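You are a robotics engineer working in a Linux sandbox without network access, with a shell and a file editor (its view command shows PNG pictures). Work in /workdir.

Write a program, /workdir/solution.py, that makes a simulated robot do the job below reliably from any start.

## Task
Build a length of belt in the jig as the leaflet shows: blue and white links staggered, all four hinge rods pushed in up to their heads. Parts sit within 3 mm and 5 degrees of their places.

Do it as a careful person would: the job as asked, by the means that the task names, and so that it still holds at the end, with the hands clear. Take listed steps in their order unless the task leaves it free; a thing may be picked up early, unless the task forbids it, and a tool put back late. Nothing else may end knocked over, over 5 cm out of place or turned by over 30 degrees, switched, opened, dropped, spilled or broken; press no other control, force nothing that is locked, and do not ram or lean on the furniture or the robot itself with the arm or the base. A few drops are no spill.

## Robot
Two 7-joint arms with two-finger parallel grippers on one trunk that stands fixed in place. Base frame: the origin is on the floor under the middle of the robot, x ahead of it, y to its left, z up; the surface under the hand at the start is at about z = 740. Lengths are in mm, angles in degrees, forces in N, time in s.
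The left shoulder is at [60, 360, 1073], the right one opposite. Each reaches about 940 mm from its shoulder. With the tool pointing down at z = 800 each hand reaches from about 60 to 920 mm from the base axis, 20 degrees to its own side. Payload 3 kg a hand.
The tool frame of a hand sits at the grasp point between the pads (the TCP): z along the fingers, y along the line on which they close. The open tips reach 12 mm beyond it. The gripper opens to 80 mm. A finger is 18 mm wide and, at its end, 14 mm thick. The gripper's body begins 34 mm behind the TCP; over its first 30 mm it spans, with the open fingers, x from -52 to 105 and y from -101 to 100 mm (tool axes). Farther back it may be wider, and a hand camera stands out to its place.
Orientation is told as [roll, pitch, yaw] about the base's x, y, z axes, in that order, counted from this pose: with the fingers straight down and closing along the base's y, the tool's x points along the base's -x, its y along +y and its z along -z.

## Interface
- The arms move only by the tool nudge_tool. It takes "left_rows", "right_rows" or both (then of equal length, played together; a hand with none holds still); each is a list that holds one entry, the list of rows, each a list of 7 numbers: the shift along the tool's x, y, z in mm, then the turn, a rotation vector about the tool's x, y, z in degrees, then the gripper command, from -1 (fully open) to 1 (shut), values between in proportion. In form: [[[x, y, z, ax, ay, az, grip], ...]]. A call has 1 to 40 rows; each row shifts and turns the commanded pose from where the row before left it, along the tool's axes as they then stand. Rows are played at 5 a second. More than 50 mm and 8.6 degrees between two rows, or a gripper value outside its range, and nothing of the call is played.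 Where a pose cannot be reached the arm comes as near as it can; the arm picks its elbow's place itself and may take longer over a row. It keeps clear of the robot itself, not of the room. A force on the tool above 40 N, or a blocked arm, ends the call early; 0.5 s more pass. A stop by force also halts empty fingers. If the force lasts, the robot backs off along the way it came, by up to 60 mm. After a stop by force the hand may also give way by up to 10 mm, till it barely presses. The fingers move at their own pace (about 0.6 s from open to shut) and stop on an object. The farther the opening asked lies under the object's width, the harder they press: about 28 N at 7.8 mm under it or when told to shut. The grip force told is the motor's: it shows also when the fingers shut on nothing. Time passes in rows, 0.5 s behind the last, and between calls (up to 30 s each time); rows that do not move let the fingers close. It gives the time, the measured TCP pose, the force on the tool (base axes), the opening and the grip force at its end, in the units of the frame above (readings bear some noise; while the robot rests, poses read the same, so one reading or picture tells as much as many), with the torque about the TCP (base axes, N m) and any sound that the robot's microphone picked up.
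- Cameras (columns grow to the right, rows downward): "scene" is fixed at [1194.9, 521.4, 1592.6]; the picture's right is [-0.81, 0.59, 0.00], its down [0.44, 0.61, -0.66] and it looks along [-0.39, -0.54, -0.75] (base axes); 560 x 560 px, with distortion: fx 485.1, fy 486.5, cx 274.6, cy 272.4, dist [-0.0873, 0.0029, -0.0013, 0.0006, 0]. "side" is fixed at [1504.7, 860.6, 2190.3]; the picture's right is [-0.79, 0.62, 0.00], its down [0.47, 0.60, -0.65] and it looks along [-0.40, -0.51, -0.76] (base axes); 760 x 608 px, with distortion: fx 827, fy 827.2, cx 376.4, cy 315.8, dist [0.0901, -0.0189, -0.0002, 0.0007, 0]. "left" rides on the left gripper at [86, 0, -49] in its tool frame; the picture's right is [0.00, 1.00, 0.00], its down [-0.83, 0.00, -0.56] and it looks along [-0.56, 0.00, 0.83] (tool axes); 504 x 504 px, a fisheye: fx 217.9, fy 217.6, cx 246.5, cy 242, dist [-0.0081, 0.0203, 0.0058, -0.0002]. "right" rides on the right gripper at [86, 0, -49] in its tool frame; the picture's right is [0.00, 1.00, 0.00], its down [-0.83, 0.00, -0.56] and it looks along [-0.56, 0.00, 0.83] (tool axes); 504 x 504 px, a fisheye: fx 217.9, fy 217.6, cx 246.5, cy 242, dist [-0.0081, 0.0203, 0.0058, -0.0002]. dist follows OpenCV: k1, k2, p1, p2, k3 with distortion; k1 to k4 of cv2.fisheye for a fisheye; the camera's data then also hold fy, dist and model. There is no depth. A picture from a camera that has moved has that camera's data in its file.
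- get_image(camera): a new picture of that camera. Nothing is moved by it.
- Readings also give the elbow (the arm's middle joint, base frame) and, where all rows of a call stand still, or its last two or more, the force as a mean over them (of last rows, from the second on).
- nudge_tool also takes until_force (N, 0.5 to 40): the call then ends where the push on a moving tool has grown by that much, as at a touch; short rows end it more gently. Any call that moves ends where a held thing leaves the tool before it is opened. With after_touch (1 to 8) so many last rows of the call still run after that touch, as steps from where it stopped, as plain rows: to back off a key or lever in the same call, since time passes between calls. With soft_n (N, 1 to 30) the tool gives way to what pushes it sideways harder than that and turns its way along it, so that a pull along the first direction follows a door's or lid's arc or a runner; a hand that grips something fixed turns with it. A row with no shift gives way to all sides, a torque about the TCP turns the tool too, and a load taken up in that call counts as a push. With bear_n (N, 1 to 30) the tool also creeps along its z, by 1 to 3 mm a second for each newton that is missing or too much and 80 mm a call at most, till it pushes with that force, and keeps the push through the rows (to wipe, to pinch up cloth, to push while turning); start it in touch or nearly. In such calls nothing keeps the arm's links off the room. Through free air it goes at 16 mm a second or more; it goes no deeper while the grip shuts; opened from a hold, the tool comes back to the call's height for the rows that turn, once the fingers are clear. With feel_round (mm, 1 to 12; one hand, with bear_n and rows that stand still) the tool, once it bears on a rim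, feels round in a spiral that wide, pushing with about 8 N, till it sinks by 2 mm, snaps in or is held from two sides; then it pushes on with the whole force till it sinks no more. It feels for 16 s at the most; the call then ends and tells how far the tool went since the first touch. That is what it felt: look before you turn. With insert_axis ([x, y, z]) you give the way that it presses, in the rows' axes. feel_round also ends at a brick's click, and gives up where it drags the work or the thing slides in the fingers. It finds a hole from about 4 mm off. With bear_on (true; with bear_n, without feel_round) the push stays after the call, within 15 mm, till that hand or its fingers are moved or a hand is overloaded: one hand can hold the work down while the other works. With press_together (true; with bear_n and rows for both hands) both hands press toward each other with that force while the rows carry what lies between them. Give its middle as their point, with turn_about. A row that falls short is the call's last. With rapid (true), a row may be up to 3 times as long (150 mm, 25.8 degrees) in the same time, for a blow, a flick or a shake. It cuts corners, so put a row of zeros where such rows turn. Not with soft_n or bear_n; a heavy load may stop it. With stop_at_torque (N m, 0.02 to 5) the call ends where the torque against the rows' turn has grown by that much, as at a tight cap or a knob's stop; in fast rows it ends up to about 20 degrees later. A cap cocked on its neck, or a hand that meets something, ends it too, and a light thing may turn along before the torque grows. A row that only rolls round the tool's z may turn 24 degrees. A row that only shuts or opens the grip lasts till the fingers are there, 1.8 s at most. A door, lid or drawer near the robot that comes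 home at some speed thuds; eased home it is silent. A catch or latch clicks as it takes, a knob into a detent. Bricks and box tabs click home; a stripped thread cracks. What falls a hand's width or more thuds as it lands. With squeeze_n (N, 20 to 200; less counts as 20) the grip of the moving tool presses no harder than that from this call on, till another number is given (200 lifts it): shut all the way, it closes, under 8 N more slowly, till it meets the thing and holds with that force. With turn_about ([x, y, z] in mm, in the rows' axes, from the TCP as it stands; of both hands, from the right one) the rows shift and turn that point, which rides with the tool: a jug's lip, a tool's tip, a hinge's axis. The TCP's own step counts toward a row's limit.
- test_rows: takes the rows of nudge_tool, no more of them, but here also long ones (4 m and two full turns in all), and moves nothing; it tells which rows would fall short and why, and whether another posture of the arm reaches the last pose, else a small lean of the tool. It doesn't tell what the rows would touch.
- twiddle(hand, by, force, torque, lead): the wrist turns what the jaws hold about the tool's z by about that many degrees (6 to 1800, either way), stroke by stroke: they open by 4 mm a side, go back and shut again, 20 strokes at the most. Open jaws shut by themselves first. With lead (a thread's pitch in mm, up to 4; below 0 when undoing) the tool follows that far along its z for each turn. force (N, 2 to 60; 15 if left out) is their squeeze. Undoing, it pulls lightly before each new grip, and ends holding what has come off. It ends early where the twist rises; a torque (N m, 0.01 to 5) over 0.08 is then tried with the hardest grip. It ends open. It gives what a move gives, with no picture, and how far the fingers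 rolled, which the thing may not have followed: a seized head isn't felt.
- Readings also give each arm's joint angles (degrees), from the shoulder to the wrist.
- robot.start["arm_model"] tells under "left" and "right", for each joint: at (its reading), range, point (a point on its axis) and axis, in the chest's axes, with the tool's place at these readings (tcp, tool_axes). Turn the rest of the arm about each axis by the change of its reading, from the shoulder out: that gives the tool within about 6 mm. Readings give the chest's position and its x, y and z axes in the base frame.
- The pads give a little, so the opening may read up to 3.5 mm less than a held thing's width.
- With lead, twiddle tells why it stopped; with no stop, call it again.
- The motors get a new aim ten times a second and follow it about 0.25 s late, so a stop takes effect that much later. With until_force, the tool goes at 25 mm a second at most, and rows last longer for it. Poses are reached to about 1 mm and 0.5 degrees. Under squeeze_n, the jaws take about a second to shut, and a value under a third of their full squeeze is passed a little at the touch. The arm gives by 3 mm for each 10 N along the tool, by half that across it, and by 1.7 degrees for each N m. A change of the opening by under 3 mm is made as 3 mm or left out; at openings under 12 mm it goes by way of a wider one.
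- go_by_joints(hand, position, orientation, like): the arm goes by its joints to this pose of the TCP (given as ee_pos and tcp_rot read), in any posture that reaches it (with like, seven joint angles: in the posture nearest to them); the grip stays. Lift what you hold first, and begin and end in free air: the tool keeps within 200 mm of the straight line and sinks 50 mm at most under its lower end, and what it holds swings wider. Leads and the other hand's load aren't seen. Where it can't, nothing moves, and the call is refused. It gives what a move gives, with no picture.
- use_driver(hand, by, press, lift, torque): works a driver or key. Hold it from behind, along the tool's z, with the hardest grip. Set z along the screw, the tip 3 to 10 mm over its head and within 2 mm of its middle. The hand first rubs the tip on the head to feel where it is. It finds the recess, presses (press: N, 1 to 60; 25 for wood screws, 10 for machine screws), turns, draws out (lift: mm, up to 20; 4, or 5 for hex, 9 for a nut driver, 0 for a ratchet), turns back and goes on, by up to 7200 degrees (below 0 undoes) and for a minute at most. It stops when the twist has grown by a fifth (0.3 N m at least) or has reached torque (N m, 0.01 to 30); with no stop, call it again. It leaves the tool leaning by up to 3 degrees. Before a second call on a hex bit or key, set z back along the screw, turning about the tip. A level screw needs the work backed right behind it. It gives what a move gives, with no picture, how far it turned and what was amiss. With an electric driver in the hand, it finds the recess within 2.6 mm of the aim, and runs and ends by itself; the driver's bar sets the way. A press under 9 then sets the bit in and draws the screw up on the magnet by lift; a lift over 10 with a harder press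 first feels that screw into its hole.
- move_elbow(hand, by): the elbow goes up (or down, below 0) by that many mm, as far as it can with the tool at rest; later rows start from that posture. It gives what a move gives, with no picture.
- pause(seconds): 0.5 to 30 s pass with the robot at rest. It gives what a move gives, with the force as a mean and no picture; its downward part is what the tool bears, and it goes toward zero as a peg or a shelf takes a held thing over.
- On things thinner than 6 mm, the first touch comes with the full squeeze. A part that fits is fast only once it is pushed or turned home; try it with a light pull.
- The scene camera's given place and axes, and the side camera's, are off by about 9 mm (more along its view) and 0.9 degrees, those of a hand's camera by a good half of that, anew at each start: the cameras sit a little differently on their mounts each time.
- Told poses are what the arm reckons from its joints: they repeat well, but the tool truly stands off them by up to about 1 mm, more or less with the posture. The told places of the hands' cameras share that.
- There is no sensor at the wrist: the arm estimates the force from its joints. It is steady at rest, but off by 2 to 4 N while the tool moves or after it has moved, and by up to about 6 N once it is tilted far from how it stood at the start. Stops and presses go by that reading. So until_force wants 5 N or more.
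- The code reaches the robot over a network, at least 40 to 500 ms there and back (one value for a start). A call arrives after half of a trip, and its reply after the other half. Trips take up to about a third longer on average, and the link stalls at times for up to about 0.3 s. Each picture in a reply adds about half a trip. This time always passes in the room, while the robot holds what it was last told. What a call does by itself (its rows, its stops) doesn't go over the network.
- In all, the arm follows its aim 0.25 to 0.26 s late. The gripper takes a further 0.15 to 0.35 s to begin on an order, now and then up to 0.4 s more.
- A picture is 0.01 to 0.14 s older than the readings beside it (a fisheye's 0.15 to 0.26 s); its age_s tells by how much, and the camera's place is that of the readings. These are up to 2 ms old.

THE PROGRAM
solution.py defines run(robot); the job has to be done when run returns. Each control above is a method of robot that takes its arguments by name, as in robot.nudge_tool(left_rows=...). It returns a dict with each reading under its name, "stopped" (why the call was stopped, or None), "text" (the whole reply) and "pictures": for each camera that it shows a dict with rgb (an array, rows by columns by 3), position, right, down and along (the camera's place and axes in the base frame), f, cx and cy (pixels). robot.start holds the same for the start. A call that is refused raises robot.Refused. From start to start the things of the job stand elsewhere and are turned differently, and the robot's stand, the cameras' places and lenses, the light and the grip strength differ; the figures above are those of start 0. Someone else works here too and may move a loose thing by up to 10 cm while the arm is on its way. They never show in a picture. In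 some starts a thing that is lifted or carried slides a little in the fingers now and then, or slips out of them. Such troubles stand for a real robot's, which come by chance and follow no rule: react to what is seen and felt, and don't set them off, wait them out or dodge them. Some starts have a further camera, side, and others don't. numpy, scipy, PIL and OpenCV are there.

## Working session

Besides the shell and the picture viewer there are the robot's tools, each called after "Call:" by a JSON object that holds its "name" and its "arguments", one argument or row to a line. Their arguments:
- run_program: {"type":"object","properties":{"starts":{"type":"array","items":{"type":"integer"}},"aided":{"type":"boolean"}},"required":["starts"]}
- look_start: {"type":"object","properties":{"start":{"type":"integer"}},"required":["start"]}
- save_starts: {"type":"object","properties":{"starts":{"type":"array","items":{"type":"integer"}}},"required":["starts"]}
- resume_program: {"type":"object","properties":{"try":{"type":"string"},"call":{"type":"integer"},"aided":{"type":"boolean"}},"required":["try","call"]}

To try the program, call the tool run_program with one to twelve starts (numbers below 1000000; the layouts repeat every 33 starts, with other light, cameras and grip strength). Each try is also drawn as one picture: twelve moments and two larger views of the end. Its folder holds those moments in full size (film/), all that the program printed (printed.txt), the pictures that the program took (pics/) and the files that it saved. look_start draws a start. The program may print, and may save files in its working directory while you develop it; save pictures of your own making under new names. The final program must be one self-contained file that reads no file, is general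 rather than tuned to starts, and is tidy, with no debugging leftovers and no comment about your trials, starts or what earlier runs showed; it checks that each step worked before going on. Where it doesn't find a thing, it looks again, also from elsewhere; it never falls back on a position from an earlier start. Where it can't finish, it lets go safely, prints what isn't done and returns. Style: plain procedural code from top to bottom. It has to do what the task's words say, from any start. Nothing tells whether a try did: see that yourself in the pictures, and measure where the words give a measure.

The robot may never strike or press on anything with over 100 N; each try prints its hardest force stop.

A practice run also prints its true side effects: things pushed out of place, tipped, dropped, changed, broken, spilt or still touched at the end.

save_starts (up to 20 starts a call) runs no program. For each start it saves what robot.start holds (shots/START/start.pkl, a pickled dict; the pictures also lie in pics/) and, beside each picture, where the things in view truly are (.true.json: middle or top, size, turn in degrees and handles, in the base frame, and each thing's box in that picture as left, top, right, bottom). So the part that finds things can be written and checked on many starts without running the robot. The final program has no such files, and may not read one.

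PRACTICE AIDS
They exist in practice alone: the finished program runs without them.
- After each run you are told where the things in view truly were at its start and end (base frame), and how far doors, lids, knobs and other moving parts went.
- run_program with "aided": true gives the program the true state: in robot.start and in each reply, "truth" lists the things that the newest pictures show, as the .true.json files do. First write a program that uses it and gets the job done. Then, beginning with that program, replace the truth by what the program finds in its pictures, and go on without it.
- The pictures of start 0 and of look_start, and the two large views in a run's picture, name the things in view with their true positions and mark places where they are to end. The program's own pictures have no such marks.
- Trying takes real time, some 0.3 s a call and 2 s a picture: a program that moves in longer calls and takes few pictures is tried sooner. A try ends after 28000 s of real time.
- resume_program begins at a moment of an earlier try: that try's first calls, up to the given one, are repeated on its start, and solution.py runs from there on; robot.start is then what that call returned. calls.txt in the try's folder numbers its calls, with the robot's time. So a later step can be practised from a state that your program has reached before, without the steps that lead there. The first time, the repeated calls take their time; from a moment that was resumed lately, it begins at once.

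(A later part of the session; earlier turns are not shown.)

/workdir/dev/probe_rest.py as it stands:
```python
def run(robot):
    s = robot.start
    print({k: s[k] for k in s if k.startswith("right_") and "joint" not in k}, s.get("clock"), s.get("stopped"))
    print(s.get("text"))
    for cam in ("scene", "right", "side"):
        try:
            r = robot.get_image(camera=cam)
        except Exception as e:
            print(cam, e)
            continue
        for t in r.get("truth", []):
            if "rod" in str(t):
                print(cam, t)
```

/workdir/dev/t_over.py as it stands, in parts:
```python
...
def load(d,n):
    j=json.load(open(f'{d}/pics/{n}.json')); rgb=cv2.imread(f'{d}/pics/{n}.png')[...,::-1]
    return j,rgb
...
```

Call:
{"name": "resume_program", "arguments": {
  "try": "048_start571",
  "call": 454,
  "aided": true
}}

```text
start 571: the program ran to its end; ended at 796 s after 3 calls; force stops 0; side effects: belt rod is still touched; picture: runs/051_start571/film.png
truly, at the start (base frame, mm): long belt link middle [415.0, 127.0, 754.0], turned 45.0 degrees; short belt link middle [882.0, 333.0, 754.0], turned 0.0 degrees; long belt link middle [568.0, 223.0, 754.0], turned -90.0 degrees; short belt link middle [714.0, 408.0, 754.0], turned 75.0 degrees; long belt link middle [696.0, 245.0, 754.0], turned -149.0 degrees; short belt link middle [590.0, 332.0, 754.0], turned 114.0 degrees; long belt link middle [778.0, -382.0, 754.0], turned -169.0 degrees; short belt link middle [484.0, -105.0, 754.0], turned -147.0 degrees; hinge rod middle [476.0, -363.0, 759.0], turned -53.0 degrees; hinge rod middle [503.0, -342.0, 759.0], turned -53.0 degrees; hinge rod middle [530.0, -321.0, 759.0], turned -53.0 degrees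; hinge rod middle [557.0, -301.0, 759.0], turned -53.0 degrees; rod rest middle [513.0, -327.0, 750.0], turned -53.0 degrees; belt leaflet middle [872.0, -63.0, 873.0], turned -99.0 degrees
truly, at the end (base frame, mm): long belt link middle [621.0, 5.0, 784.0], turned 90.0 degrees; short belt link middle [697.0, 79.0, 784.0], turned -90.0 degrees; long belt link middle [583.0, 55.0, 784.0], turned -90.0 degrees; short belt link middle [659.0, -21.0, 784.0], turned -90.0 degrees; long belt link middle [659.0, 54.0, 784.0], turned 90.0 degrees; short belt link middle [621.0, 81.0, 784.0], turned 90.0 degrees; long belt link middle [697.0, 4.0, 784.0], turned -90.0 degrees; short belt link middle [583.0, -21.0, 784.0], turned 90.0 degrees; hinge rod middle [602.0, -152.0, 784.0], turned -90.0 degrees; hinge rod middle [503.0, -342.0, 759.0], turned -53.0 degrees; hinge rod middle [530.0, -321.0, 759.0], turned -53.0 degrees; hinge rod middle [557.0, -301.0, 759.0], turned -53.0 degrees; rod rest middle [513.0, -327.0, 750.0], turned -53.0 degrees; belt leaflet middle [872.0, -63.0, 873.0], turned -99.0 degrees
 -2.3, -2.5]
right_wrist_torque: [0.43, -0.33, -0.18]
right_opening: 10.8
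right_grasp_force: 43.8
right_joint angles: [13.5, 29.8, -0.4, 124.4, 32.1, 26.3, -105.8]
right_elbow: [283.1, -307.1, 1306.0]
chest position: [-0.0, 0.0, 1073.0]
chest axes: [[1.0, 0.0001, 0.0], [-0.0001, 1.0, 0.0001], [0.0, -0.0001, 1.0]]
scene {'name': 'hinge rod', 'centre': [602.0, -152.0, 784.0], 'size': [164.0, 12.0, 12.0], 'yaw': -90.0, 'tilt': 0, 'foot_top_z': [778.0, 791.0]}
scene {'name': 'hinge rod', 'centre': [503.0, -342.0, 759.0], 'size': [164.0, 12.0, 12.0], 'yaw': -53.0, 'tilt': 0, 'foot_top_z': [753.0, 765.0]}
scene {'name': 'hinge rod', 'centre': [530.0, -321.0, 759.0], 'size': [164.0, 12.0, 12.0], 'yaw': -53.0, 'tilt': 0, 'foot_top_z': [753.0, 765.0]}
scene {'name': 'hinge rod', 'centre': [557.0, -301.0, 759.0], 'size': [164.0, 12.0, 12.0], 'yaw': -53.0, 'tilt': 0, 'foot_top_z': [753.0, 765.0]}
scene {'name': 'rod rest', 'centre': [513.0, -327.0, 750.0], 'size': [140.0, 136.0, 20.0], 'yaw': -53.0, 'tilt': 0, 'foot_top_z': [740.0, 760.0]}
right {'name': 'hinge rod', 'centre': [602.0, -152.0, 784.0], 'size': [164.0, 12.0, 12.0], 'yaw': -90.0, 'tilt': 0, 'foot_top_z': [778.0, 791.0]}
right {'name': 'hinge rod', 'centre': [503.0, -342.0, 759.0], 'size': [164.0, 12.0, 12.0], 'yaw': -53.0, 'tilt': 0, 'foot_top_z': [753.0, 765.0]}
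right {'name': 'hinge rod', 'centre': [530.0, -321.0, 759.0], 'size': [164.0, 12.0, 12.0], 'yaw': -53.0, 'tilt': 0, 'foot_top_z': [753.0, 765.0]}
right {'name': 'hinge rod', 'centre': [557.0, -301.0, 759.0], 'size': [164.0, 12.0, 12.0], 'yaw': -53.0, 'tilt': 0, 'foot_top_z': [753.0, 765.0]}
right {'name': 'rod rest', 'centre': [513.0, -327.0, 750.0], 'size': [140.0, 136.0, 20.0], 'yaw': -53.0, 'tilt': 0, 'foot_top_z': [740.0, 760.0]}
side {'name': 'hinge rod', 'centre': [602.0, -152.0, 784.0], 'size': [164.0, 12.0, 12.0], 'yaw': -90.0, 'tilt': 0, 'foot_top_z': [778.0, 791.0]}
side {'name': 'hinge rod', 'centre': [503.0, -342.0, 759.0], 'size': [164.0, 12.0, 12.0], 'yaw': -53.0, 'tilt': 0, 'foot_top_z': [753.0, 765.0]}
side {'name': 'hinge rod', 'centre': [530.0, -321.0, 759.0], 'size': [164.0, 12.0, 12.0], 'yaw': -53.0, 'tilt': 0, 'foot_top_z': [753.0, 765.0]}
side {'name': 'hinge rod', 'centre': [557.0, -301.0, 759.0], 'size': [164.0, 12.0, 12.0], 'yaw': -53.0, 'tilt': 0, 'foot_top_z': [753.0, 765.0]}
side {'name': 'rod rest', 'centre': [513.0, -327.0, 750.0], 'size': [140.0, 136.0, 20.0], 'yaw': -53.0, 'tilt': 0, 'foot_top_z': [740.0, 760.0]}
```

```bash
cd /workdir; cp dev/bak13/solution_final5.py solution.py; head -c 2200 runs/051_start571/printed.txt; ls runs/051_start571/pics
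```

```text
{'right_ee_pos': [601.9, -226.5, 789.3], 'right_tcp_rot': [0.1, -13.8, 90.0], 'right_wrist_force': [-1.4, -2.3, -2.5], 'right_wrist_torque': [0.43, -0.33, -0.18], 'right_opening': 10.8, 'right_grasp_force': 43.8, 'right_elbow': [283.1, -307.1, 1306.0]} 794.9 None
clock: 794.9
left_ee_pos: [429.9, 500.2, 1070.4]
left_tcp_rot: [0.1, 0.0, -15.2]
left_wrist_force: [1.2, 1.3, 0.9]
left_wrist_torque: [-0.08, 0.07, 0.0]
left_opening: 16.1
left_grasp_force: 0.1
left_joint angles: [-20.7, -26.7, 0.0, 145.9, -0.1, 60.7, -35.8]
left_elbow: [-4.1, 335.8, 1392.0]
right_ee_pos: [601.9, -226.5, 789.3]
right_tcp_rot: [0.1, -13.8, 90.0]
right_wrist_force: [-1.4, -2.3, -2.5]
right_wrist_torque: [0.43, -0.33, -0.18]
right_opening: 10.8
right_grasp_force: 43.8
right_joint angles: [13.5, 29.8, -0.4, 124.4, 32.1, 26.3, -105.8]
right_elbow: [283.1, -307.1, 1306.0]
chest position: [-0.0, 0.0, 1073.0]
chest axes: [[1.0, 0.0001, 0.0], [-0.0001, 1.0, 0.0001], [0.0, -0.0001, 1.0]]
scene {'name': 'hinge rod', 'centre': [602.0, -152.0, 784.0], 'size': [164.0, 12.0, 12.0], 'yaw': -90.0, 'tilt': 0, 'foot_top_z': [778.0, 791.0]}
scene {'name': 'hinge rod', 'centre': [503.0, -342.0, 759.0], 'size': [164.0, 12.0, 12.0], 'yaw': -53.0, 'tilt': 0, 'foot_top_z': [753.0, 765.0]}
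scene {'name': 'hinge rod', 'centre': [530.0, -321.0, 759.0], 'size': [164.0, 12.0, 12.0], 'yaw': -53.0, 'tilt': 0, 'foot_top_z': [753.0, 765.0]}
scene {'name': 'hinge rod', 'centre': [557.0, -301.0, 759.0], 'size': [164.0, 12.0, 12.0], 'yaw': -53.0, 'tilt': 0, 'foot_top_z': [753.0, 765.0]}
scene {'name': 'rod rest', 'centre': [513.0, -327.0, 750.0], 'size': [140.0, 136.0, 20.0], 'yaw': -53.0, 'tilt': 0, 'foot_top_z': [740.0, 760.0]}
right {'name': 'hinge rod', 'centre': [602.0, -152.0, 784.0], 'size': [164.0, 12.0, 12.0], 'yaw': -90.0, 'tilt': 0, 'foot_top_z': [778.0, 791.0]}
right {'name': 'hinge rod', 'centre': [503.0, -342.0, 759.0], 'size': [164.0, 12.0, 12.0], 'yaw': -53.0, 'tilt': 0, 'foot_top_z': [753.0, 765.0]}
right {'name': 'hinge rod', 'centre': [530.0, -321.0, 759.0], 'size': [164.0, 12.0, 12.0], 'yaw': -53.0, 'tilt': 0, 'foot_top_z': [753.0, 765.0]}
right {'name': 'hinge rod', 'centre': [557.0, -301.0, 759.0], 's501_scene.json
501_scene.png
502_right.json
502_right.png
503_side.json
503_side.png
```

```bash
cd /workdir; cp dev/probe_rest.py solution.py
```

```text
(no output)
```

Call:
{"name": "resume_program", "arguments": {
  "try": "048_start571",
  "call": 455,
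  "aided": true
}}

```text
start 571: the program ran to its end; ended at 797 s after 3 calls; force stops 0; side effects: belt rod is still touched; picture: runs/052_start571/film.png
truly, at the start (base frame, mm): long belt link middle [415.0, 127.0, 754.0], turned 45.0 degrees; short belt link middle [882.0, 333.0, 754.0], turned 0.0 degrees; long belt link middle [568.0, 223.0, 754.0], turned -90.0 degrees; short belt link middle [714.0, 408.0, 754.0], turned 75.0 degrees; long belt link middle [696.0, 245.0, 754.0], turned -149.0 degrees; short belt link middle [590.0, 332.0, 754.0], turned 114.0 degrees; long belt link middle [778.0, -382.0, 754.0], turned -169.0 degrees; short belt link middle [484.0, -105.0, 754.0], turned -147.0 degrees; hinge rod middle [476.0, -363.0, 759.0], turned -53.0 degrees; hinge rod middle [503.0, -342.0, 759.0], turned -53.0 degrees; hinge rod middle [530.0, -321.0, 759.0], turned -53.0 degrees; hinge rod middle [557.0, -301.0, 759.0], turned -53.0 degrees; rod rest middle [513.0, -327.0, 750.0], turned -53.0 degrees; belt leaflet middle [872.0, -63.0, 873.0], turned -99.0 degrees
truly, at the end (base frame, mm): long belt link middle [621.0, 5.0, 784.0], turned 90.0 degrees; short belt link middle [697.0, 79.0, 784.0], turned -90.0 degrees; long belt link middle [583.0, 55.0, 784.0], turned -90.0 degrees; short belt link middle [659.0, -21.0, 784.0], turned -90.0 degrees; long belt link middle [659.0, 54.0, 784.0], turned 90.0 degrees; short belt link middle [621.0, 81.0, 784.0], turned 90.0 degrees; long belt link middle [697.0, 4.0, 784.0], turned -90.0 degrees; short belt link middle [583.0, -21.0, 784.0], turned 90.0 degrees; hinge rod middle [602.0, -152.0, 782.0], turned -90.0 degrees; hinge rod middle [503.0, -342.0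, 759.0], turned -53.0 degrees; hinge rod middle [530.0, -321.0, 759.0], turned -53.0 degrees; hinge rod middle [557.0, -301.0, 759.0], turned -53.0 degrees; rod rest middle [513.0, -327.0, 750.0], turned -53.0 degrees; belt leaflet middle [872.0, -63.0, 873.0], turned -99.0 degrees
1]
right_opening: 10.8
right_grasp_force: 44.1
right_joint angles: [13.4, 30.1, -0.2, 124.3, 32.2, 26.1, -105.9]
right_elbow: [284.3, -306.9, 1305.0]
right joints allow a turn about the tool's z of: [240.0, -160.0]
chest position: [-0.0, 0.0, 1073.0]
chest axes: [[1.0, 0.0, 0.0], [0.0, 1.0, 0.0], [0.0, 0.0, 1.0]]
scene {'name': 'hinge rod', 'centre': [602.0, -152.0, 782.0], 'size': [164.0, 12.0, 12.0], 'yaw': -90.0, 'tilt': 0, 'foot_top_z': [776.0, 789.0]}
scene {'name': 'hinge rod', 'centre': [503.0, -342.0, 759.0], 'size': [164.0, 12.0, 12.0], 'yaw': -53.0, 'tilt': 0, 'foot_top_z': [753.0, 765.0]}
scene {'name': 'hinge rod', 'centre': [530.0, -321.0, 759.0], 'size': [164.0, 12.0, 12.0], 'yaw': -53.0, 'tilt': 0, 'foot_top_z': [753.0, 765.0]}
scene {'name': 'hinge rod', 'centre': [557.0, -301.0, 759.0], 'size': [164.0, 12.0, 12.0], 'yaw': -53.0, 'tilt': 0, 'foot_top_z': [753.0, 765.0]}
scene {'name': 'rod rest', 'centre': [513.0, -327.0, 750.0], 'size': [140.0, 136.0, 20.0], 'yaw': -53.0, 'tilt': 0, 'foot_top_z': [740.0, 760.0]}
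right {'name': 'hinge rod', 'centre': [602.0, -152.0, 782.0], 'size': [164.0, 12.0, 12.0], 'yaw': -90.0, 'tilt': 0, 'foot_top_z': [776.0, 789.0]}
right {'name': 'hinge rod', 'centre': [503.0, -342.0, 759.0], 'size': [164.0, 12.0, 12.0], 'yaw': -53.0, 'tilt': 0, 'foot_top_z': [753.0, 765.0]}
right {'name': 'hinge rod', 'centre': [530.0, -321.0, 759.0], 'size': [164.0, 12.0, 12.0], 'yaw': -53.0, 'tilt': 0, 'foot_top_z': [753.0, 765.0]}
right {'name': 'hinge rod', 'centre': [557.0, -301.0, 759.0], 'size': [164.0, 12.0, 12.0], 'yaw': -53.0, 'tilt': 0, 'foot_top_z': [753.0, 765.0]}
right {'name': 'rod rest', 'centre': [513.0, -327.0, 750.0], 'size': [140.0, 136.0, 20.0], 'yaw': -53.0, 'tilt': 0, 'foot_top_z': [740.0, 760.0]}
side {'name': 'hinge rod', 'centre': [602.0, -152.0, 782.0], 'size': [164.0, 12.0, 12.0], 'yaw': -90.0, 'tilt': 0, 'foot_top_z': [776.0, 789.0]}
side {'name': 'hinge rod', 'centre': [503.0, -342.0, 759.0], 'size': [164.0, 12.0, 12.0], 'yaw': -53.0, 'tilt': 0, 'foot_top_z': [753.0, 765.0]}
side {'name': 'hinge rod', 'centre': [530.0, -321.0, 759.0], 'size': [164.0, 12.0, 12.0], 'yaw': -53.0, 'tilt': 0, 'foot_top_z': [753.0, 765.0]}
side {'name': 'hinge rod', 'centre': [557.0, -301.0, 759.0], 'size': [164.0, 12.0, 12.0], 'yaw': -53.0, 'tilt': 0, 'foot_top_z': [753.0, 765.0]}
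side {'name': 'rod rest', 'centre': [513.0, -327.0, 750.0], 'size': [140.0, 136.0, 20.0], 'yaw': -53.0, 'tilt': 0, 'foot_top_z': [740.0, 760.0]}
```

```bash
cd /workdir; cp dev/bak13/solution_final5.py solution.py; head -c 400 runs/052_start571/printed.txt; echo; python3 - <<'E'
import cv2,glob,numpy as np
T=[]
for r in ('051','052'):
    row=[]
    for c in ('scene','side'):
        im=cv2.imread(glob.glob(f'/workdir/runs/{r}_start571/pics/*_{c}.png')[0]); row.append(cv2.resize(im,(int(im.shape[1]*640/im.shape[0]),640)))
    T.append(np.hstack(row))
cv2.imwrite('/tmp/m571b.png',np.vstack(T))
E
```

```text
{'right_ee_pos': [601.6, -226.8, 787.4], 'right_tcp_rot': [0.2, -13.8, 90.0], 'right_wrist_force': [-1.3, -1.1, -2.7], 'right_mean force': [-1.38, -1.25, -2.85], 'right_wrist_torque': [0.37, -0.24, 0.11], 'right_opening': 10.8, 'right_grasp_force': 44.1, 'right_elbow': [284.3, -306.9, 1305.0]} 796.2 None
clock: 796.2
left_ee_pos: [430.1, 500.0, 1070.3]
left_tcp_rot: [0.1, 0.0, -15.2]
left_wrist_fo
```

View /tmp/m571b.png

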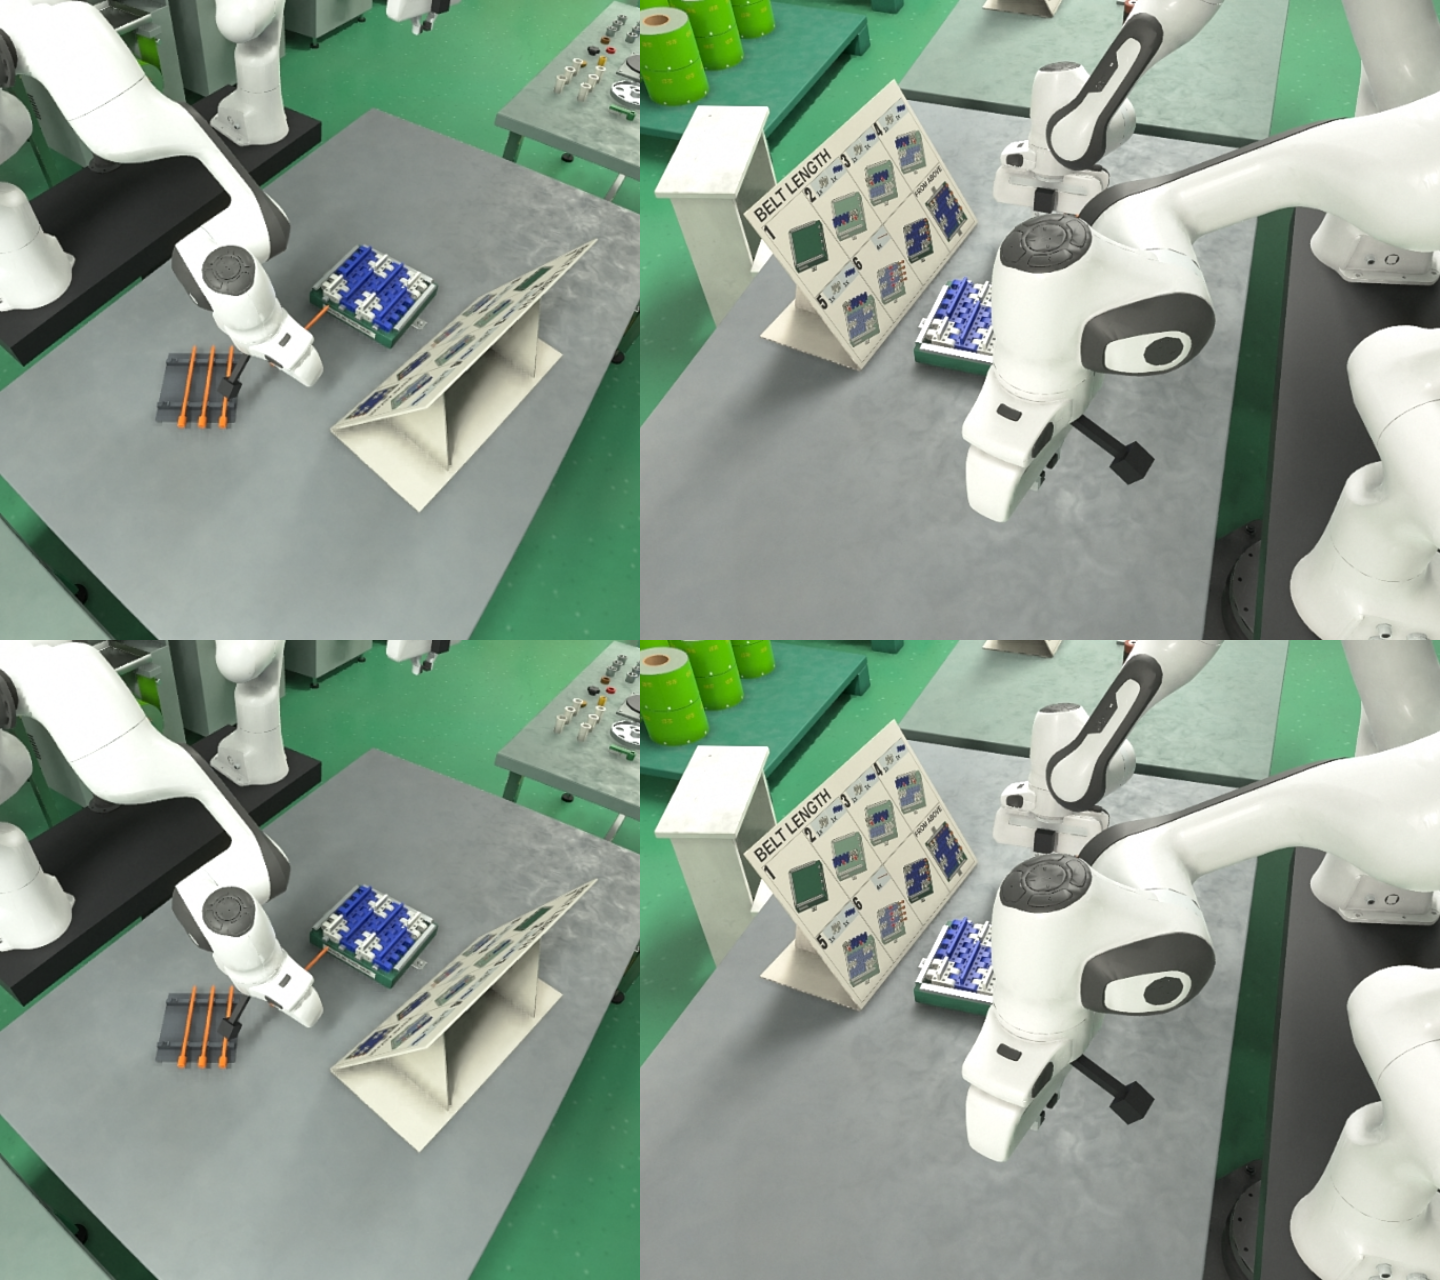

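```bash
cd /workdir; python3 - <<'E'
import cv2,glob,numpy as np,json
a='/workdir/runs/048_start571/pics/500_right'
b=glob.glob('/workdir/runs/052_start571/pics/*_right.png')[0][:-4]
for p in (a,b): print(open(p+'.json').read()[:200])
A=[cv2.resize(cv2.imread(p+'.png'),None,fx=1.6,fy=1.6) for p in (a,b)]
cv2.imwrite('/tmp/m571c.png',np.hstack(A))
E
python3 - <<'E'
import re,glob
print(open('/workdir/runs/052_start571/calls.txt').read()[-600:])
E
ls runs/052_start571/pics
```

```text
{"position": [602.5, -321.5, 814.4], "right": [-1.0, 0.0001, -0.0044], "down": [-0.0032, 0.6673, 0.7448], "along": [0.003, 0.7448, -0.6672], "f": 217.9, "cx": 246.5, "cy": 242.0, "fy": 217.6, "dist": 
{"position": [602.9, -321.4, 814.9], "right": [-1.0, -0.0017, 0.0035], "down": [0.0014, 0.6694, 0.7429], "along": [-0.0036, 0.7429, -0.6694], "f": 217.9, "cx": 246.5, "cy": 242.0, "fy": 217.6, "dist":
433 760.3 s nudge_tool
434 761.5 s nudge_tool
435 762.6 s nudge_tool
436 763.8 s nudge_tool
437 766.7 s nudge_tool
438 768.8 s nudge_tool
439 770.8 s nudge_tool
440 771.0 s get_image
441 773.0 s nudge_tool
442 774.6 s go_by_joints
443 776.0 s nudge_tool
444 776.2 s get_image
445 779.2 s nudge_tool
446 782.3 s go_by_joints
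447 783.8 s go_by_joints
448 785.1 s nudge_tool
449 785.4 s get_image
450 787.2 s nudge_tool
451 789.6 s nudge_tool
452 791.5 s nudge_tool
453 792.7 s nudge_tool
454 794.9 s go_by_joints
455 796.2 s nudge_tool
456 796.4 s get_image
457 796.8 s get_image
458 797.2 s get_image

502_scene.json
502_scene.png
503_right.json
503_right.png
504_side.json
504_side.png
```

View /tmp/m571c.png

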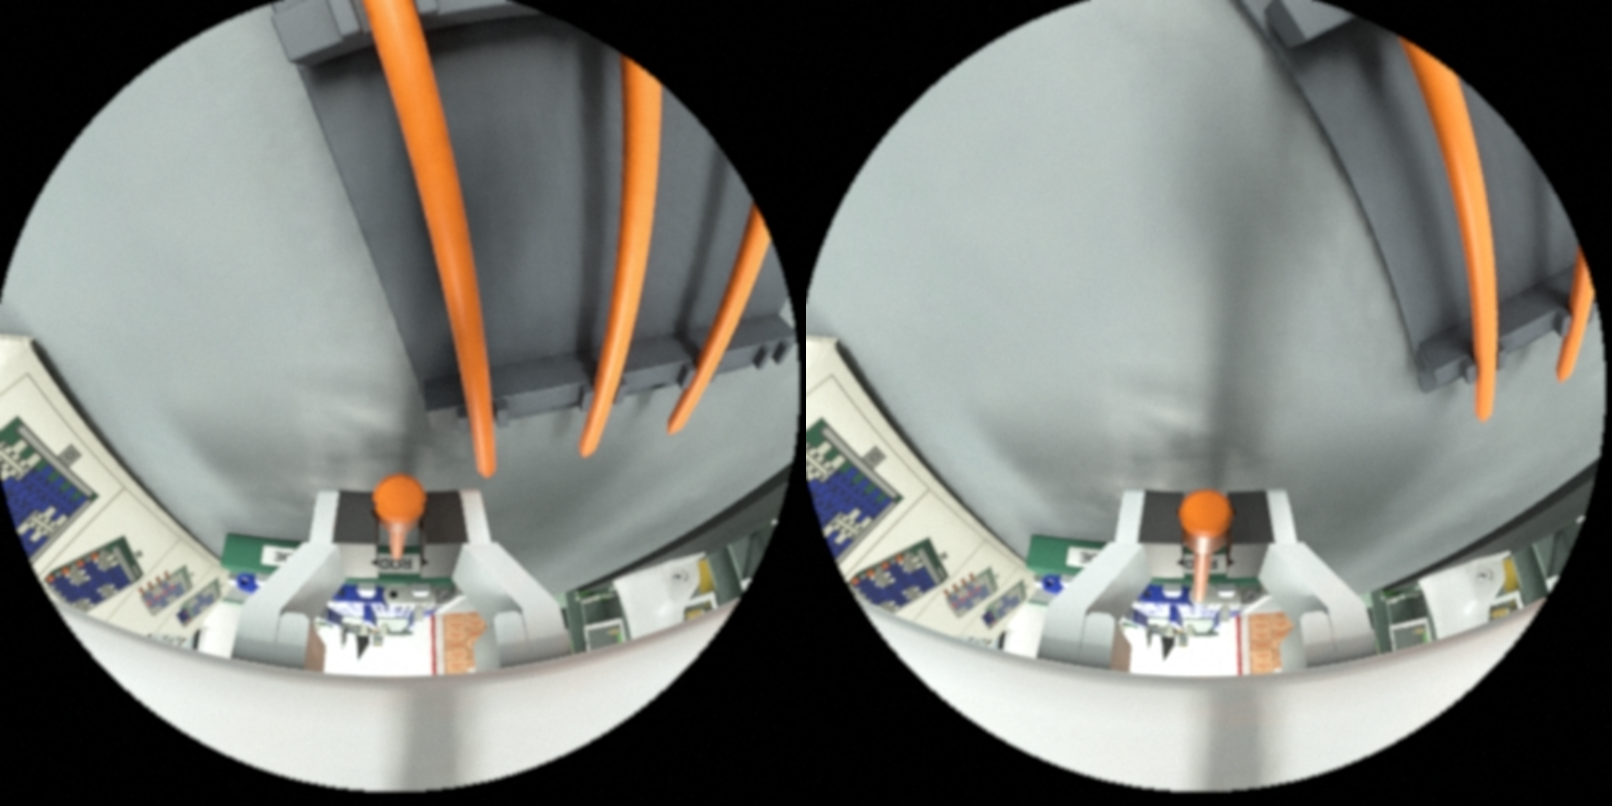

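```bash
cd /workdir; sed -n 745,775p solution.py; sed -n 1065,1077p solution.py; sed -n 1388,1429p solution.py; sed -n 1572,1651p solution.py; grep -n "LOW_THINGS\|^MARGIN\|^THREADING\|^ROD_" solution.py
```

```text
    for stations in sorted(ways, key=lambda way: norm(np.diff(way, axis=0)[:, :3], axis=1).sum()):
        poses, swings = poses_between(np.array(stations))
        if 4 * len(poses) >= best[0]:
            continue
        steps = np.maximum(abs(np.arange(len(poses)) - np.arange(len(poses))[:, None]) - 1, 0)
        for repeat in range(5):
            angles, misses = joints_for(hand, poses, swings)
            lifts = lift_needed(hand, angles, solids, carried)
            if lifts.max() < 1 or repeat == 4:
                break
            poses[:, 2, 3] += np.maximum((lifts - 14 * steps).max(1), 0)
        extra = max(poses[:, 2, 3].max() - max(a[2], b[2], TABLE + 110), 0)
        faults = (misses > 3).sum() + 5 * (lifts > 3).sum() + 5 * (abs(np.diff(angles, axis=0)).max(1) > 30).sum()
        best = min(best, (4 * len(poses) + 2 * extra + 100 * faults, poses, angles), key=lambda entry: entry[0])
        if not extra and not faults:
            break
    return best[1:]


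# ---------------------------------------------------------------- ways to hold things
# A grip is the tool's pose in the frame of the thing that it holds.

ROLLS = (0, 6, -6, 12, -12, 18, -18, 24, -24, 30, -30)      # the hand may roll about a rod to clear the leaflet
LET_GO = 60         # how far a rod still sticks out when it is let go; held farther in, it would lever the links up
THREADING = range(LET_GO, 181, 20)                          # how far it sticks out on the way there
# For an overturned link: x and z of the point to grip, how far to tip it, and the opening of the fingers.
# A blue link is too long for the fingers to span, so it is tipped end over end.
RIGHTING = {"white on end": (-20, 34, 45, 22), "white on back": (-6, 20, 72, 60), "white on rib": (0, 22, 40, 60),
            "blue on back": (-37, 17, 110, 58), "blue on rib": (-37, 20, 110, 62)}


def fixtures(cell):
    """What stays where it is: the jig, the leaflet, the belt so far, the rods in it and the rod rest."""
    belt = [(LINK_PLACES[k][0], cell.jig @ flat(*LINK_PLACES[k][1:], 0)) for k in cell.laid]
    rods = [("rod", cell.jig @ flat(ROD_HOME + gap, y, 7)) for y, gap in cell.gaps.items()]
    return [("jig", cell.jig), ("leaflet", cell.leaflet)] + belt + rods + cell.rests


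def obstacles(cell, but=None):
    if cell.leaflet is None:
        return [TALL_THINGS]
    return solids_of(fixtures(cell) + [(part.kind, part.pose) for part in cell.loose if part is not but])


def see_in_hand(cell, view, part):
    """Measures how the part sits in the fingers, for it may have slid; tells whether it is seen there."""
    pose = view["tool"] @ inv(part.grip)
    if part.kind == "rod":
        view = dict(view, gripper=gripper_planes(18))
        poses = [tipped_as_seen(view, pose @ flat(0, 0, up)) for up in (0, -3, -6, 3)]
        near = fit([view], "rod", poses[0], (1, 1, 1, 0.01, 0.01, 0.7))
        far = near if near[1] > 0.45 else best_fit([view], "rod", poses, 9, (), (2, 1, 2, 0.01, 0.01, 0.7), 4)
    else:
        poses = [pose @ frame((0, 0, rib), (0, tip, 0)) @ flat(0, 0, -21)
                 for rib in (21, 17) for tip in range(-24, 25, 4)]
        near = fit([view], part.kind, pose, (3, 1.5, 2, 1.5, 3, 1.5))
        far = near if near[1] > 0.6 else best_fit([view], part.kind, poses, 14, (), LOOSE, 5)
    found, quality = far if far[1] > near[1] + 0.1 else near
    if part.kind == "rod":
        found = tipped_as_seen(view, found)
    if quality < (0.25 if part.kind == "rod" else 0.35):        # glare may hide much of a rod's shaft
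        return False
    part.grip = inv(found) @ view["tool"]
    return holding(cell, view["hand"])


def set_down(cell, hand, part, spot):
    """Sets the held part down on this spot; where it has tipped or got elsewhere, it is looked for."""
    upright = part.kind not in OVERTURNED
    if carry(cell, hand, part, raised(spot, 36), [spot]):
        if upright:
            see_in_hand(cell, look(cell, hand), part)
        settle(cell, hand, raised(spot, 12) @ part.grip, 1)
    if holding(cell, hand):
        creep(cell, hand, raised(cell.aim[hand], (spot @ part.grip)[2, 3] - 1 - cell.aim[hand][2, 3]))
    part.pose = measured(cell, hand) @ inv(part.grip)
    placed = upright and holding(cell, hand) and apart(part.pose, spot) < 4
    let_go(cell, hand, None if upright else RIGHTING[part.kind][3])
    if placed:
        part.pose = spot
    else:
        find_again(cell, hand, part)


# ---------------------------------------------------------------- the links

def tip_hidden(view, part):
    """Whether the held rod droops so far that the camera looks straight along it and its head may hide its tip."""
    return place(part.grip @ inv(view["tool"]), view["eye"][:3, 3])[2] < 15


def level_rod(cell, hand, part, hinge, taken):
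    """Turns a drooping rod back to how it was taken, by leaning the hand while the rod's tip rests on the bench."""
    start = raised(hinge @ flat(ROD_TIP + 18, 0, 0), 7)
    dip = np.degrees(np.arcsin((start[2, 3] - TABLE - 3) / (ROD_TIP * start[2, 2])))
    part.grip = taken
    move(cell, hand, frame((start @ taken - cell.aim[hand])[:3, 3]) @ cell.aim[hand], 6, 0)
    creep(cell, hand, start @ frame(turn=(0, -dip, 0)) @ taken, 12, 2)
    move(cell, hand, start @ taken, 4)


def line_up(cell, hand, part, hinge, taken):
    """Sets the held rod on the hinge line, its tip just before the belt; gives that line as the camera sees it."""
    levelled = False
    for repeat in range(6):
        view = look(cell, hand)
        found = see_in_hand(cell, view, part)
        if holding(cell, hand) and not levelled and (not found or tip_hidden(view, part)):
            level_rod(cell, hand, part, hinge, taken)
            levelled = True
            continue
        if not found:
            return None
        seen = jig_in(cell, view) @ inv(cell.jig) @ hinge
        tip = place(inv(seen) @ view["tool"] @ inv(part.grip), (-ROD_TIP, 0, 0))
        if tip[0] > 8:
            move(cell, hand, seen @ flat(ROD_TIP + tip[0], 0, 0) @ part.grip, still=0)
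        settle(cell, hand, seen @ flat(ROD_TIP, 0, 0) @ part.grip, 0.4)
        if norm(tip) < 2:
            break
    return seen


def inside_belt(view, part):
    """Whether the far half of the held rod is out of sight, as it is in the hinge but not on top of the belt."""
    return shaft_seen(view, view["tool"] @ inv(part.grip), [flat(x, 0, 0) for x in range(-150, -110, 4)]).mean() < 0


def thread_rod(cell, hand, part, hinge):
    """Feeds the held rod more than half-way into the hinge; gives how far it then sticks out, or None."""
    if not carry(cell, hand, part, hinge @ flat(ROD_TIP + 18, 0, 0), along(hinge, THREADING)):
        return None
    gap, seen, taken = ROD_TIP, hinge, part.grip
    for peck in PECKS:
        if gap == ROD_TIP:
            seen = line_up(cell, hand, part, hinge, taken)
        if seen is None or not holding(cell, hand):
            break
        grip = frame(turn=(0, *peck)) @ part.grip
        settle(cell, hand, seen @ flat(gap, 0, 0) @ grip, 0.4)
        gap = LET_GO + creep(cell, hand, seen @ flat(LET_GO, 0, 0) @ grip, 9, 2.5)
        far_enough = gap < LET_GO + 20 and holding(cell, hand)
        if far_enough and inside_belt(look(cell, hand), part):
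            return gap
        gap = ROD_TIP if far_enough or gap > ROD_TIP - 20 else gap + 12
        move(cell, hand, seen @ flat(gap, 0, 0) @ grip, 4)
    if holding(cell, hand) and gap < ROD_TIP:
        move(cell, hand, seen @ flat(ROD_TIP, 0, 0) @ part.grip, 5)
    return None


def measure_rod(cell, hand, y):
    """Looks how far the rod at this hinge sticks out, and notes it; tells whether there is one."""
    head = place(cell.jig, (ROD_HOME + cell.gaps.pop(y, 60), y, 7))
    for twist in (None, -40, -130, 50):
        view = look_at(cell, hand, head, 120, twist) if twist else look(cell, hand)
        hinge = jig_in(cell, view) @ flat(ROD_HOME, y, 7)
        poses = [hinge @ frame((gap, 0, -sag * (gap + 50) / 57), (0, sag, 0))
                 for gap in np.arange(-4, ROD_TIP - 15, 3) for sag in (0, 1.5)[:1 + (gap > 40)]]
        pose, quality = best_fit([view], "rod", poses, 1, screens(cell), (5, 1, 1, 0.01, 0.5, 0.5), 5)
        if quality > 0.45:
            cell.gaps[y] = (inv(hinge) @ pose)[0, 3]
            return True
    return False


21:ROD_TIP = 156.0                     # from the middle of a rod's head to its tip
22:ROD_HOME = 82.6                     # x of the middle of a head that lies against the belt
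23:ROD_REST = 19.0                     # a rod's axis above the bench, on the rest
556:MARGIN = 5.0                        # kept between the hand and what it passes; the arm keeps twice as much
769:THREADING = range(LET_GO, 181, 20)                          # how far it sticks out on the way there
990:LOW_THINGS = np.array([[0, 0, 1, -TABLE - 28]])     # a part may lie anywhere on the bench
1111:    solids = obstacles(cell, held) + [LOW_THINGS]
```

```bash
cd /workdir; python3 - <<'E'
import cv2,json,glob,numpy as np
def ray(p,uv):
    c=json.load(open(p+'.json'));K=np.array([[c['f'],0,c['cx']],[0,c['fy'],c['cy']],[0,0,1]])
    x,y=cv2.fisheye.undistortPoints(np.array([[uv]],float),K,np.array(c['dist']))[0,0]
    return np.array(c['position']),x*np.array(c['right'])+y*np.array(c['down'])+np.array(c['along'])
for p,uv in(('runs/048_start571/pics/500_right',(397/1.6,561/1.6)),('runs/052_start571/pics/503_right',((1199-806)/1.6,602/1.6))):
    o,d=ray(p,uv);t=(-71-o[1])/d[1];print(p,'tip at',np.round(o+t*d,1))
E
```

```text
runs/048_start571/pics/500_right tip at [600.9 -71.  755.5]
runs/052_start571/pics/503_right tip at [603.3 -71.  785.6]
```

```bash
cd /workdir; grep -n "DBG" dev/p3_robot.py dev/p4_task.py | cut -c1-220; ls runs | cut -c1-3 | uniq -c | tr '\n' ' '; ls dev
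```

```text
dev/p3_robot.py:27:        if cell.reading["stopped"] or "out of reach" in cell.reading["text"]:  #DBG
dev/p3_robot.py:28:            log(cell, hand, "STOP", (cell.reading["stopped"] or "out of reach")[:70], measured(cell, hand)[:3, 3], poses[-1][:3, 3], cell.reading[hand + "_wrist_force"])  #DBG
dev/p3_robot.py:66:    log(cell, hand, "settled", repeat, measured(cell, hand)[:3, 3] - goal[:3, 3], turn_of(measured(cell, hand) @ inv(goal)), "aim", cell.aim[hand][:3, 3] - goal[:3, 3])  #DBG
dev/p3_robot.py:109:            log(cell, hand, "  stride", here, there, len(poses) - 1, measured(cell, hand)[:3, 3] - poses[there, :3, 3], np.array(cell.reading[hand + "_joint angles"]) - angles[there], ("STOP " + cell.
dev/p3_robot.py:111:            import sys; log(cell, hand, "  REFUSED", here, there, poses[there, :3, 3], angles[there], str(sys.exc_info()[1])[:160])  #DBG
dev/p3_robot.py:140:    log(cell, hand, "travel", goal[:3, 3], yaw_of(goal), "rows", len(poses), "top", poses[:, 2, 3].max(), "swing", swing, "lift", lift, "berth", berth)  #DBG
dev/p3_robot.py:211:    mark(cell, view, "jig", pose)  #DBG
dev/p3_robot.py:212:    log(cell, view["hand"], "  jig", (inv(cell.jig) @ pose)[:3, 3], turn_of(inv(cell.jig) @ pose), quality)  #DBG
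dev/p3_robot.py:223:        log(cell, view["hand"], "sighting", pose[:3, 3], quality)  #DBG
dev/p3_robot.py:242:    log(cell, "", "calibrated", solution.x, "rms", np.sqrt(np.mean(solution.fun[12:] ** 2)))  #DBG
dev/p3_robot.py:285:                log(cell, "", "found", kind, pose[:3, 3], yaw_of(pose), score)  #DBG
dev/p3_robot.py:308:    log(cell, "", "jig", jig[:3, 3], yaw_of(jig), quality, "leaflet", cell.leaflet[:3, 3], yaw_of(cell.leaflet))  #DBG
dev/p3_robot.py:313:    log(cell, "", "leaflet", cell.leaflet[:3, 3], yaw_of(cell.leaflet))  #DBG
dev/p4_task.py:28:            log(cell, hand, "  about", *[f"{part.kind}{part.pose[:3, 3].round()}{part.score:.2f}" for part in finds])  #DBG
dev/p4_task.py:35:    FALLEN.append(dict(views=[view["number"] for view in views], kind=wanted, middle=middle, others=others, rests=cell.rests, call=len(CALLS), found=(part.pose, part.score)))  #DBG
dev/p4_task.py:36:    log(cell, hand, "FALLEN", part.kind, part.score, *([] if part.pose is None else [part.pose[:3, 3], yaw_of(part.pose), tilt_of(part.pose)]))  #DBG
dev/p4_task.py:43:    log(cell, hand, "FIND AGAIN", part.kind, part.pose[:3, 3])  #DBG
dev/p4_task.py:58:    mark(cell, view, part.kind, (aslant if level[1] < min(0.55, aslant[1] - 0.1) else level)[0])  #DBG
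dev/p4_task.py:59:    log(cell, view["hand"], "close", part.kind, level[0][:3, 3], yaw_of(level[0]), "moved", apart(level[0], part.pose), level[1], "aslant", (inv(level[0]) @ aslant[0])[:3, 3], turn_of(inv(level[0]) @ as
dev/p4_task.py:87:    log(cell, hand, "down", left, measured(cell, hand)[:3, 3] - (start @ plan.grip)[:3, 3])  #DBG
dev/p4_task.py:89:        log(cell, hand, "gripped", cell.reading[hand + "_opening"], cell.reading[hand + "_grasp_force"], cell.reading[hand + "_wrist_force"])  #DBG
dev/p4_task.py:92:    log(cell, hand, "MISSED", cell.reading[hand + "_opening"])  #DBG
dev/p4_task.py:124:    mark(cell, view, part.kind, found)  #DBG
dev/p4_task.py:125:    log(cell, view["hand"], "in hand", part.kind, (inv(pose) @ found)[:3, 3], turn_of(inv(pose) @ found), near[1], far[1])  #DBG
dev/p4_task.py:143:    log(cell, hand, "set down" if placed else "LOST", part.kind, part.pose[:3, 3], place(inv(cell.jig), part.pose[:3, 3]))  #DBG
dev/p4_task.py:171:            log(cell, hand, "lowered", measured(cell, hand)[:3, 3] - goal[:3, 3], cell.reading[hand + "_wrist_force"])  #DBG
dev/p4_task.py:188:    mark(cell, view, kind, pose)  #DBG
dev/p4_task.py:189:    log(cell, view["hand"], "SEAT", k, error[:3, 3], turn_of(error), quality)  #DBG
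dev/p4_task.py:216:    look(cell, hand)  #DBG
dev/p4_task.py:218:        look(cell, hand)  #DBG
dev/p4_task.py:220:        log(cell, hand, "  swept", measured(cell, hand)[:3, 3] - (plan.stroke[-1] @ grip)[:3, 3])  #DBG
dev/p4_task.py:221:        look(cell, hand)  #DBG
dev/p4_task.py:229:    log(cell, hand, "PLAN SWEEP", link.kind, link.pose[:3, 3], "cost", plan.cost, *([comb.kind, comb.pose[:3, 3]] if comb else []), "to", plan.end[:3, 3], turn_of(plan.grip @ DOWN))  #DBG
dev/p4_task.py:278:    log(cell, hand, "PLAN", k, part.kind, part.pose[:3, 3], "cost", plan.cost, turn_of(plan.grip @ DOWN), plan.grip[0, 3], "to", plan.end[:3, 3])  #DBG
dev/p4_task.py:306:    log(SimpleNamespace(reading=dict(clock=0)), view["hand"], "eye over rod", place(part.grip @ inv(view["tool"]), view["eye"][:3, 3]))  #DBG
dev/p4_task.py:317:    log(cell, hand, "LEVELLED", dip, turn_of(inv(start) @ measured(cell, hand) @ inv(taken)), cell.reading[hand + "_wrist_force"], cell.reading[hand + "_opening"])  #DBG
dev/p4_task.py:335:        log(cell, hand, "tip", tip)  #DBG
dev/p4_task.py:362:        log(cell, hand, "threading", peck, gap, (inv(seen) @ measured(cell, hand) @ inv(grip))[:3, 3], cell.reading[hand + "_wrist_force"])  #DBG
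dev/p4_task.py:366:        log(cell, hand, "NOT IN", far_enough)  #DBG
dev/p4_task.py:383:        mark(cell, view, "rod", pose)  #DBG
dev/p4_task.py:384:        log(cell, hand, "ROD GAP", y, (inv(hinge) @ pose)[:3, 3], quality)  #DBG
dev/p4_task.py:400:    log(cell, hand, "PLAN ROD", y, part.pose[:3, 3], plan.cost, "roll", turn_of(inv(hinge) @ plan.end)[0], turn_of(HALF_TURN @ plan.grip @ DOWN))  #DBG
dev/p4_task.py:432:        log(cell, hand, "pushed", (inv(hinge) @ measured(cell, hand) @ inv(plan.grip))[:3, 3], cell.reading[hand + "_wrist_force"])  #DBG
dev/p4_task.py:451:            log(cell, hand, "DRAWN", cell.gaps[y], cell.reading[hand + "_opening"])  #DBG
      1 003       1 004       1 005       3 006       1 007       1 008       2 009       8 010       1 011       8 012      12 013       1 014       1 015       1 016      12 017       4 018       4 019       4 020       2 021       3 022      12 023       1 024       1 025       1 026       1 027       1 029      10 030      12 031       8 032       1 033       6 034       4 035      12 036       1 037       1 038       1 039       1 040       1 041       1 042      12 043       1 044       1 045       3 046       6 047      12 048       1 049       1 050       1 051       1 052 bak10
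bak11
bak12
bak13
bak5
bak6
bak7
bak8
bak9
base.py
build.py
ed.py
f196_0.png
f196_diff.png
f196_hand.png
fit.py
geo.py
h_again.py
h_again2.py
h_droop.py
h_drop.py
h_flip.py
h_move.py
h_over.py
h_res.py
h_stop.py
h_sweep.py
layouts.pkl
mkset.py
mkset2.py
mont.py
off.py
p1_vision.py
p2_arm.py
p3_robot.py
p4_task.py
p9_debug.py
probe_rest.py
qset.pkl
rodset.pkl
rodset.py
rodview.py
rset.pkl
s193.png
s193b.png
s205.png
show.py
t_305.py
t_568.py
t_awk.py
t_blue.py
t_cal.py
t_dbg.py
t_end.py
t_f2.py
t_f3.py
t_f4.py
t_f5.py
t_f6.py
t_fal.py
t_far.py
t_feat.py
t_find.py
t_flip.py
t_fp.py
t_gbj.py
t_grip.py
t_hem.py
t_hem2.py
t_ik.py
t_j.py
t_kin.py
t_leaf.py
t_lean.py
t_lying.py
t_map.py
t_mock.py
t_ov.py
t_ov2.py
t_ov3.py
t_ov4.py
t_ov5.py
t_over.py
t_p2.py
t_p3.py
t_p4.py
t_plan.py
t_prof.py
t_push.py
t_q.py
t_r.py
t_r2.py
t_r3.py
t_reach.py
t_rod.py
t_sweep.py
t_sweep2.py
t_sweep3.py
t_sweep4.py
t_sweep5.py
t_top.py
t_tr.py
t_wh.py
t_x.py
```

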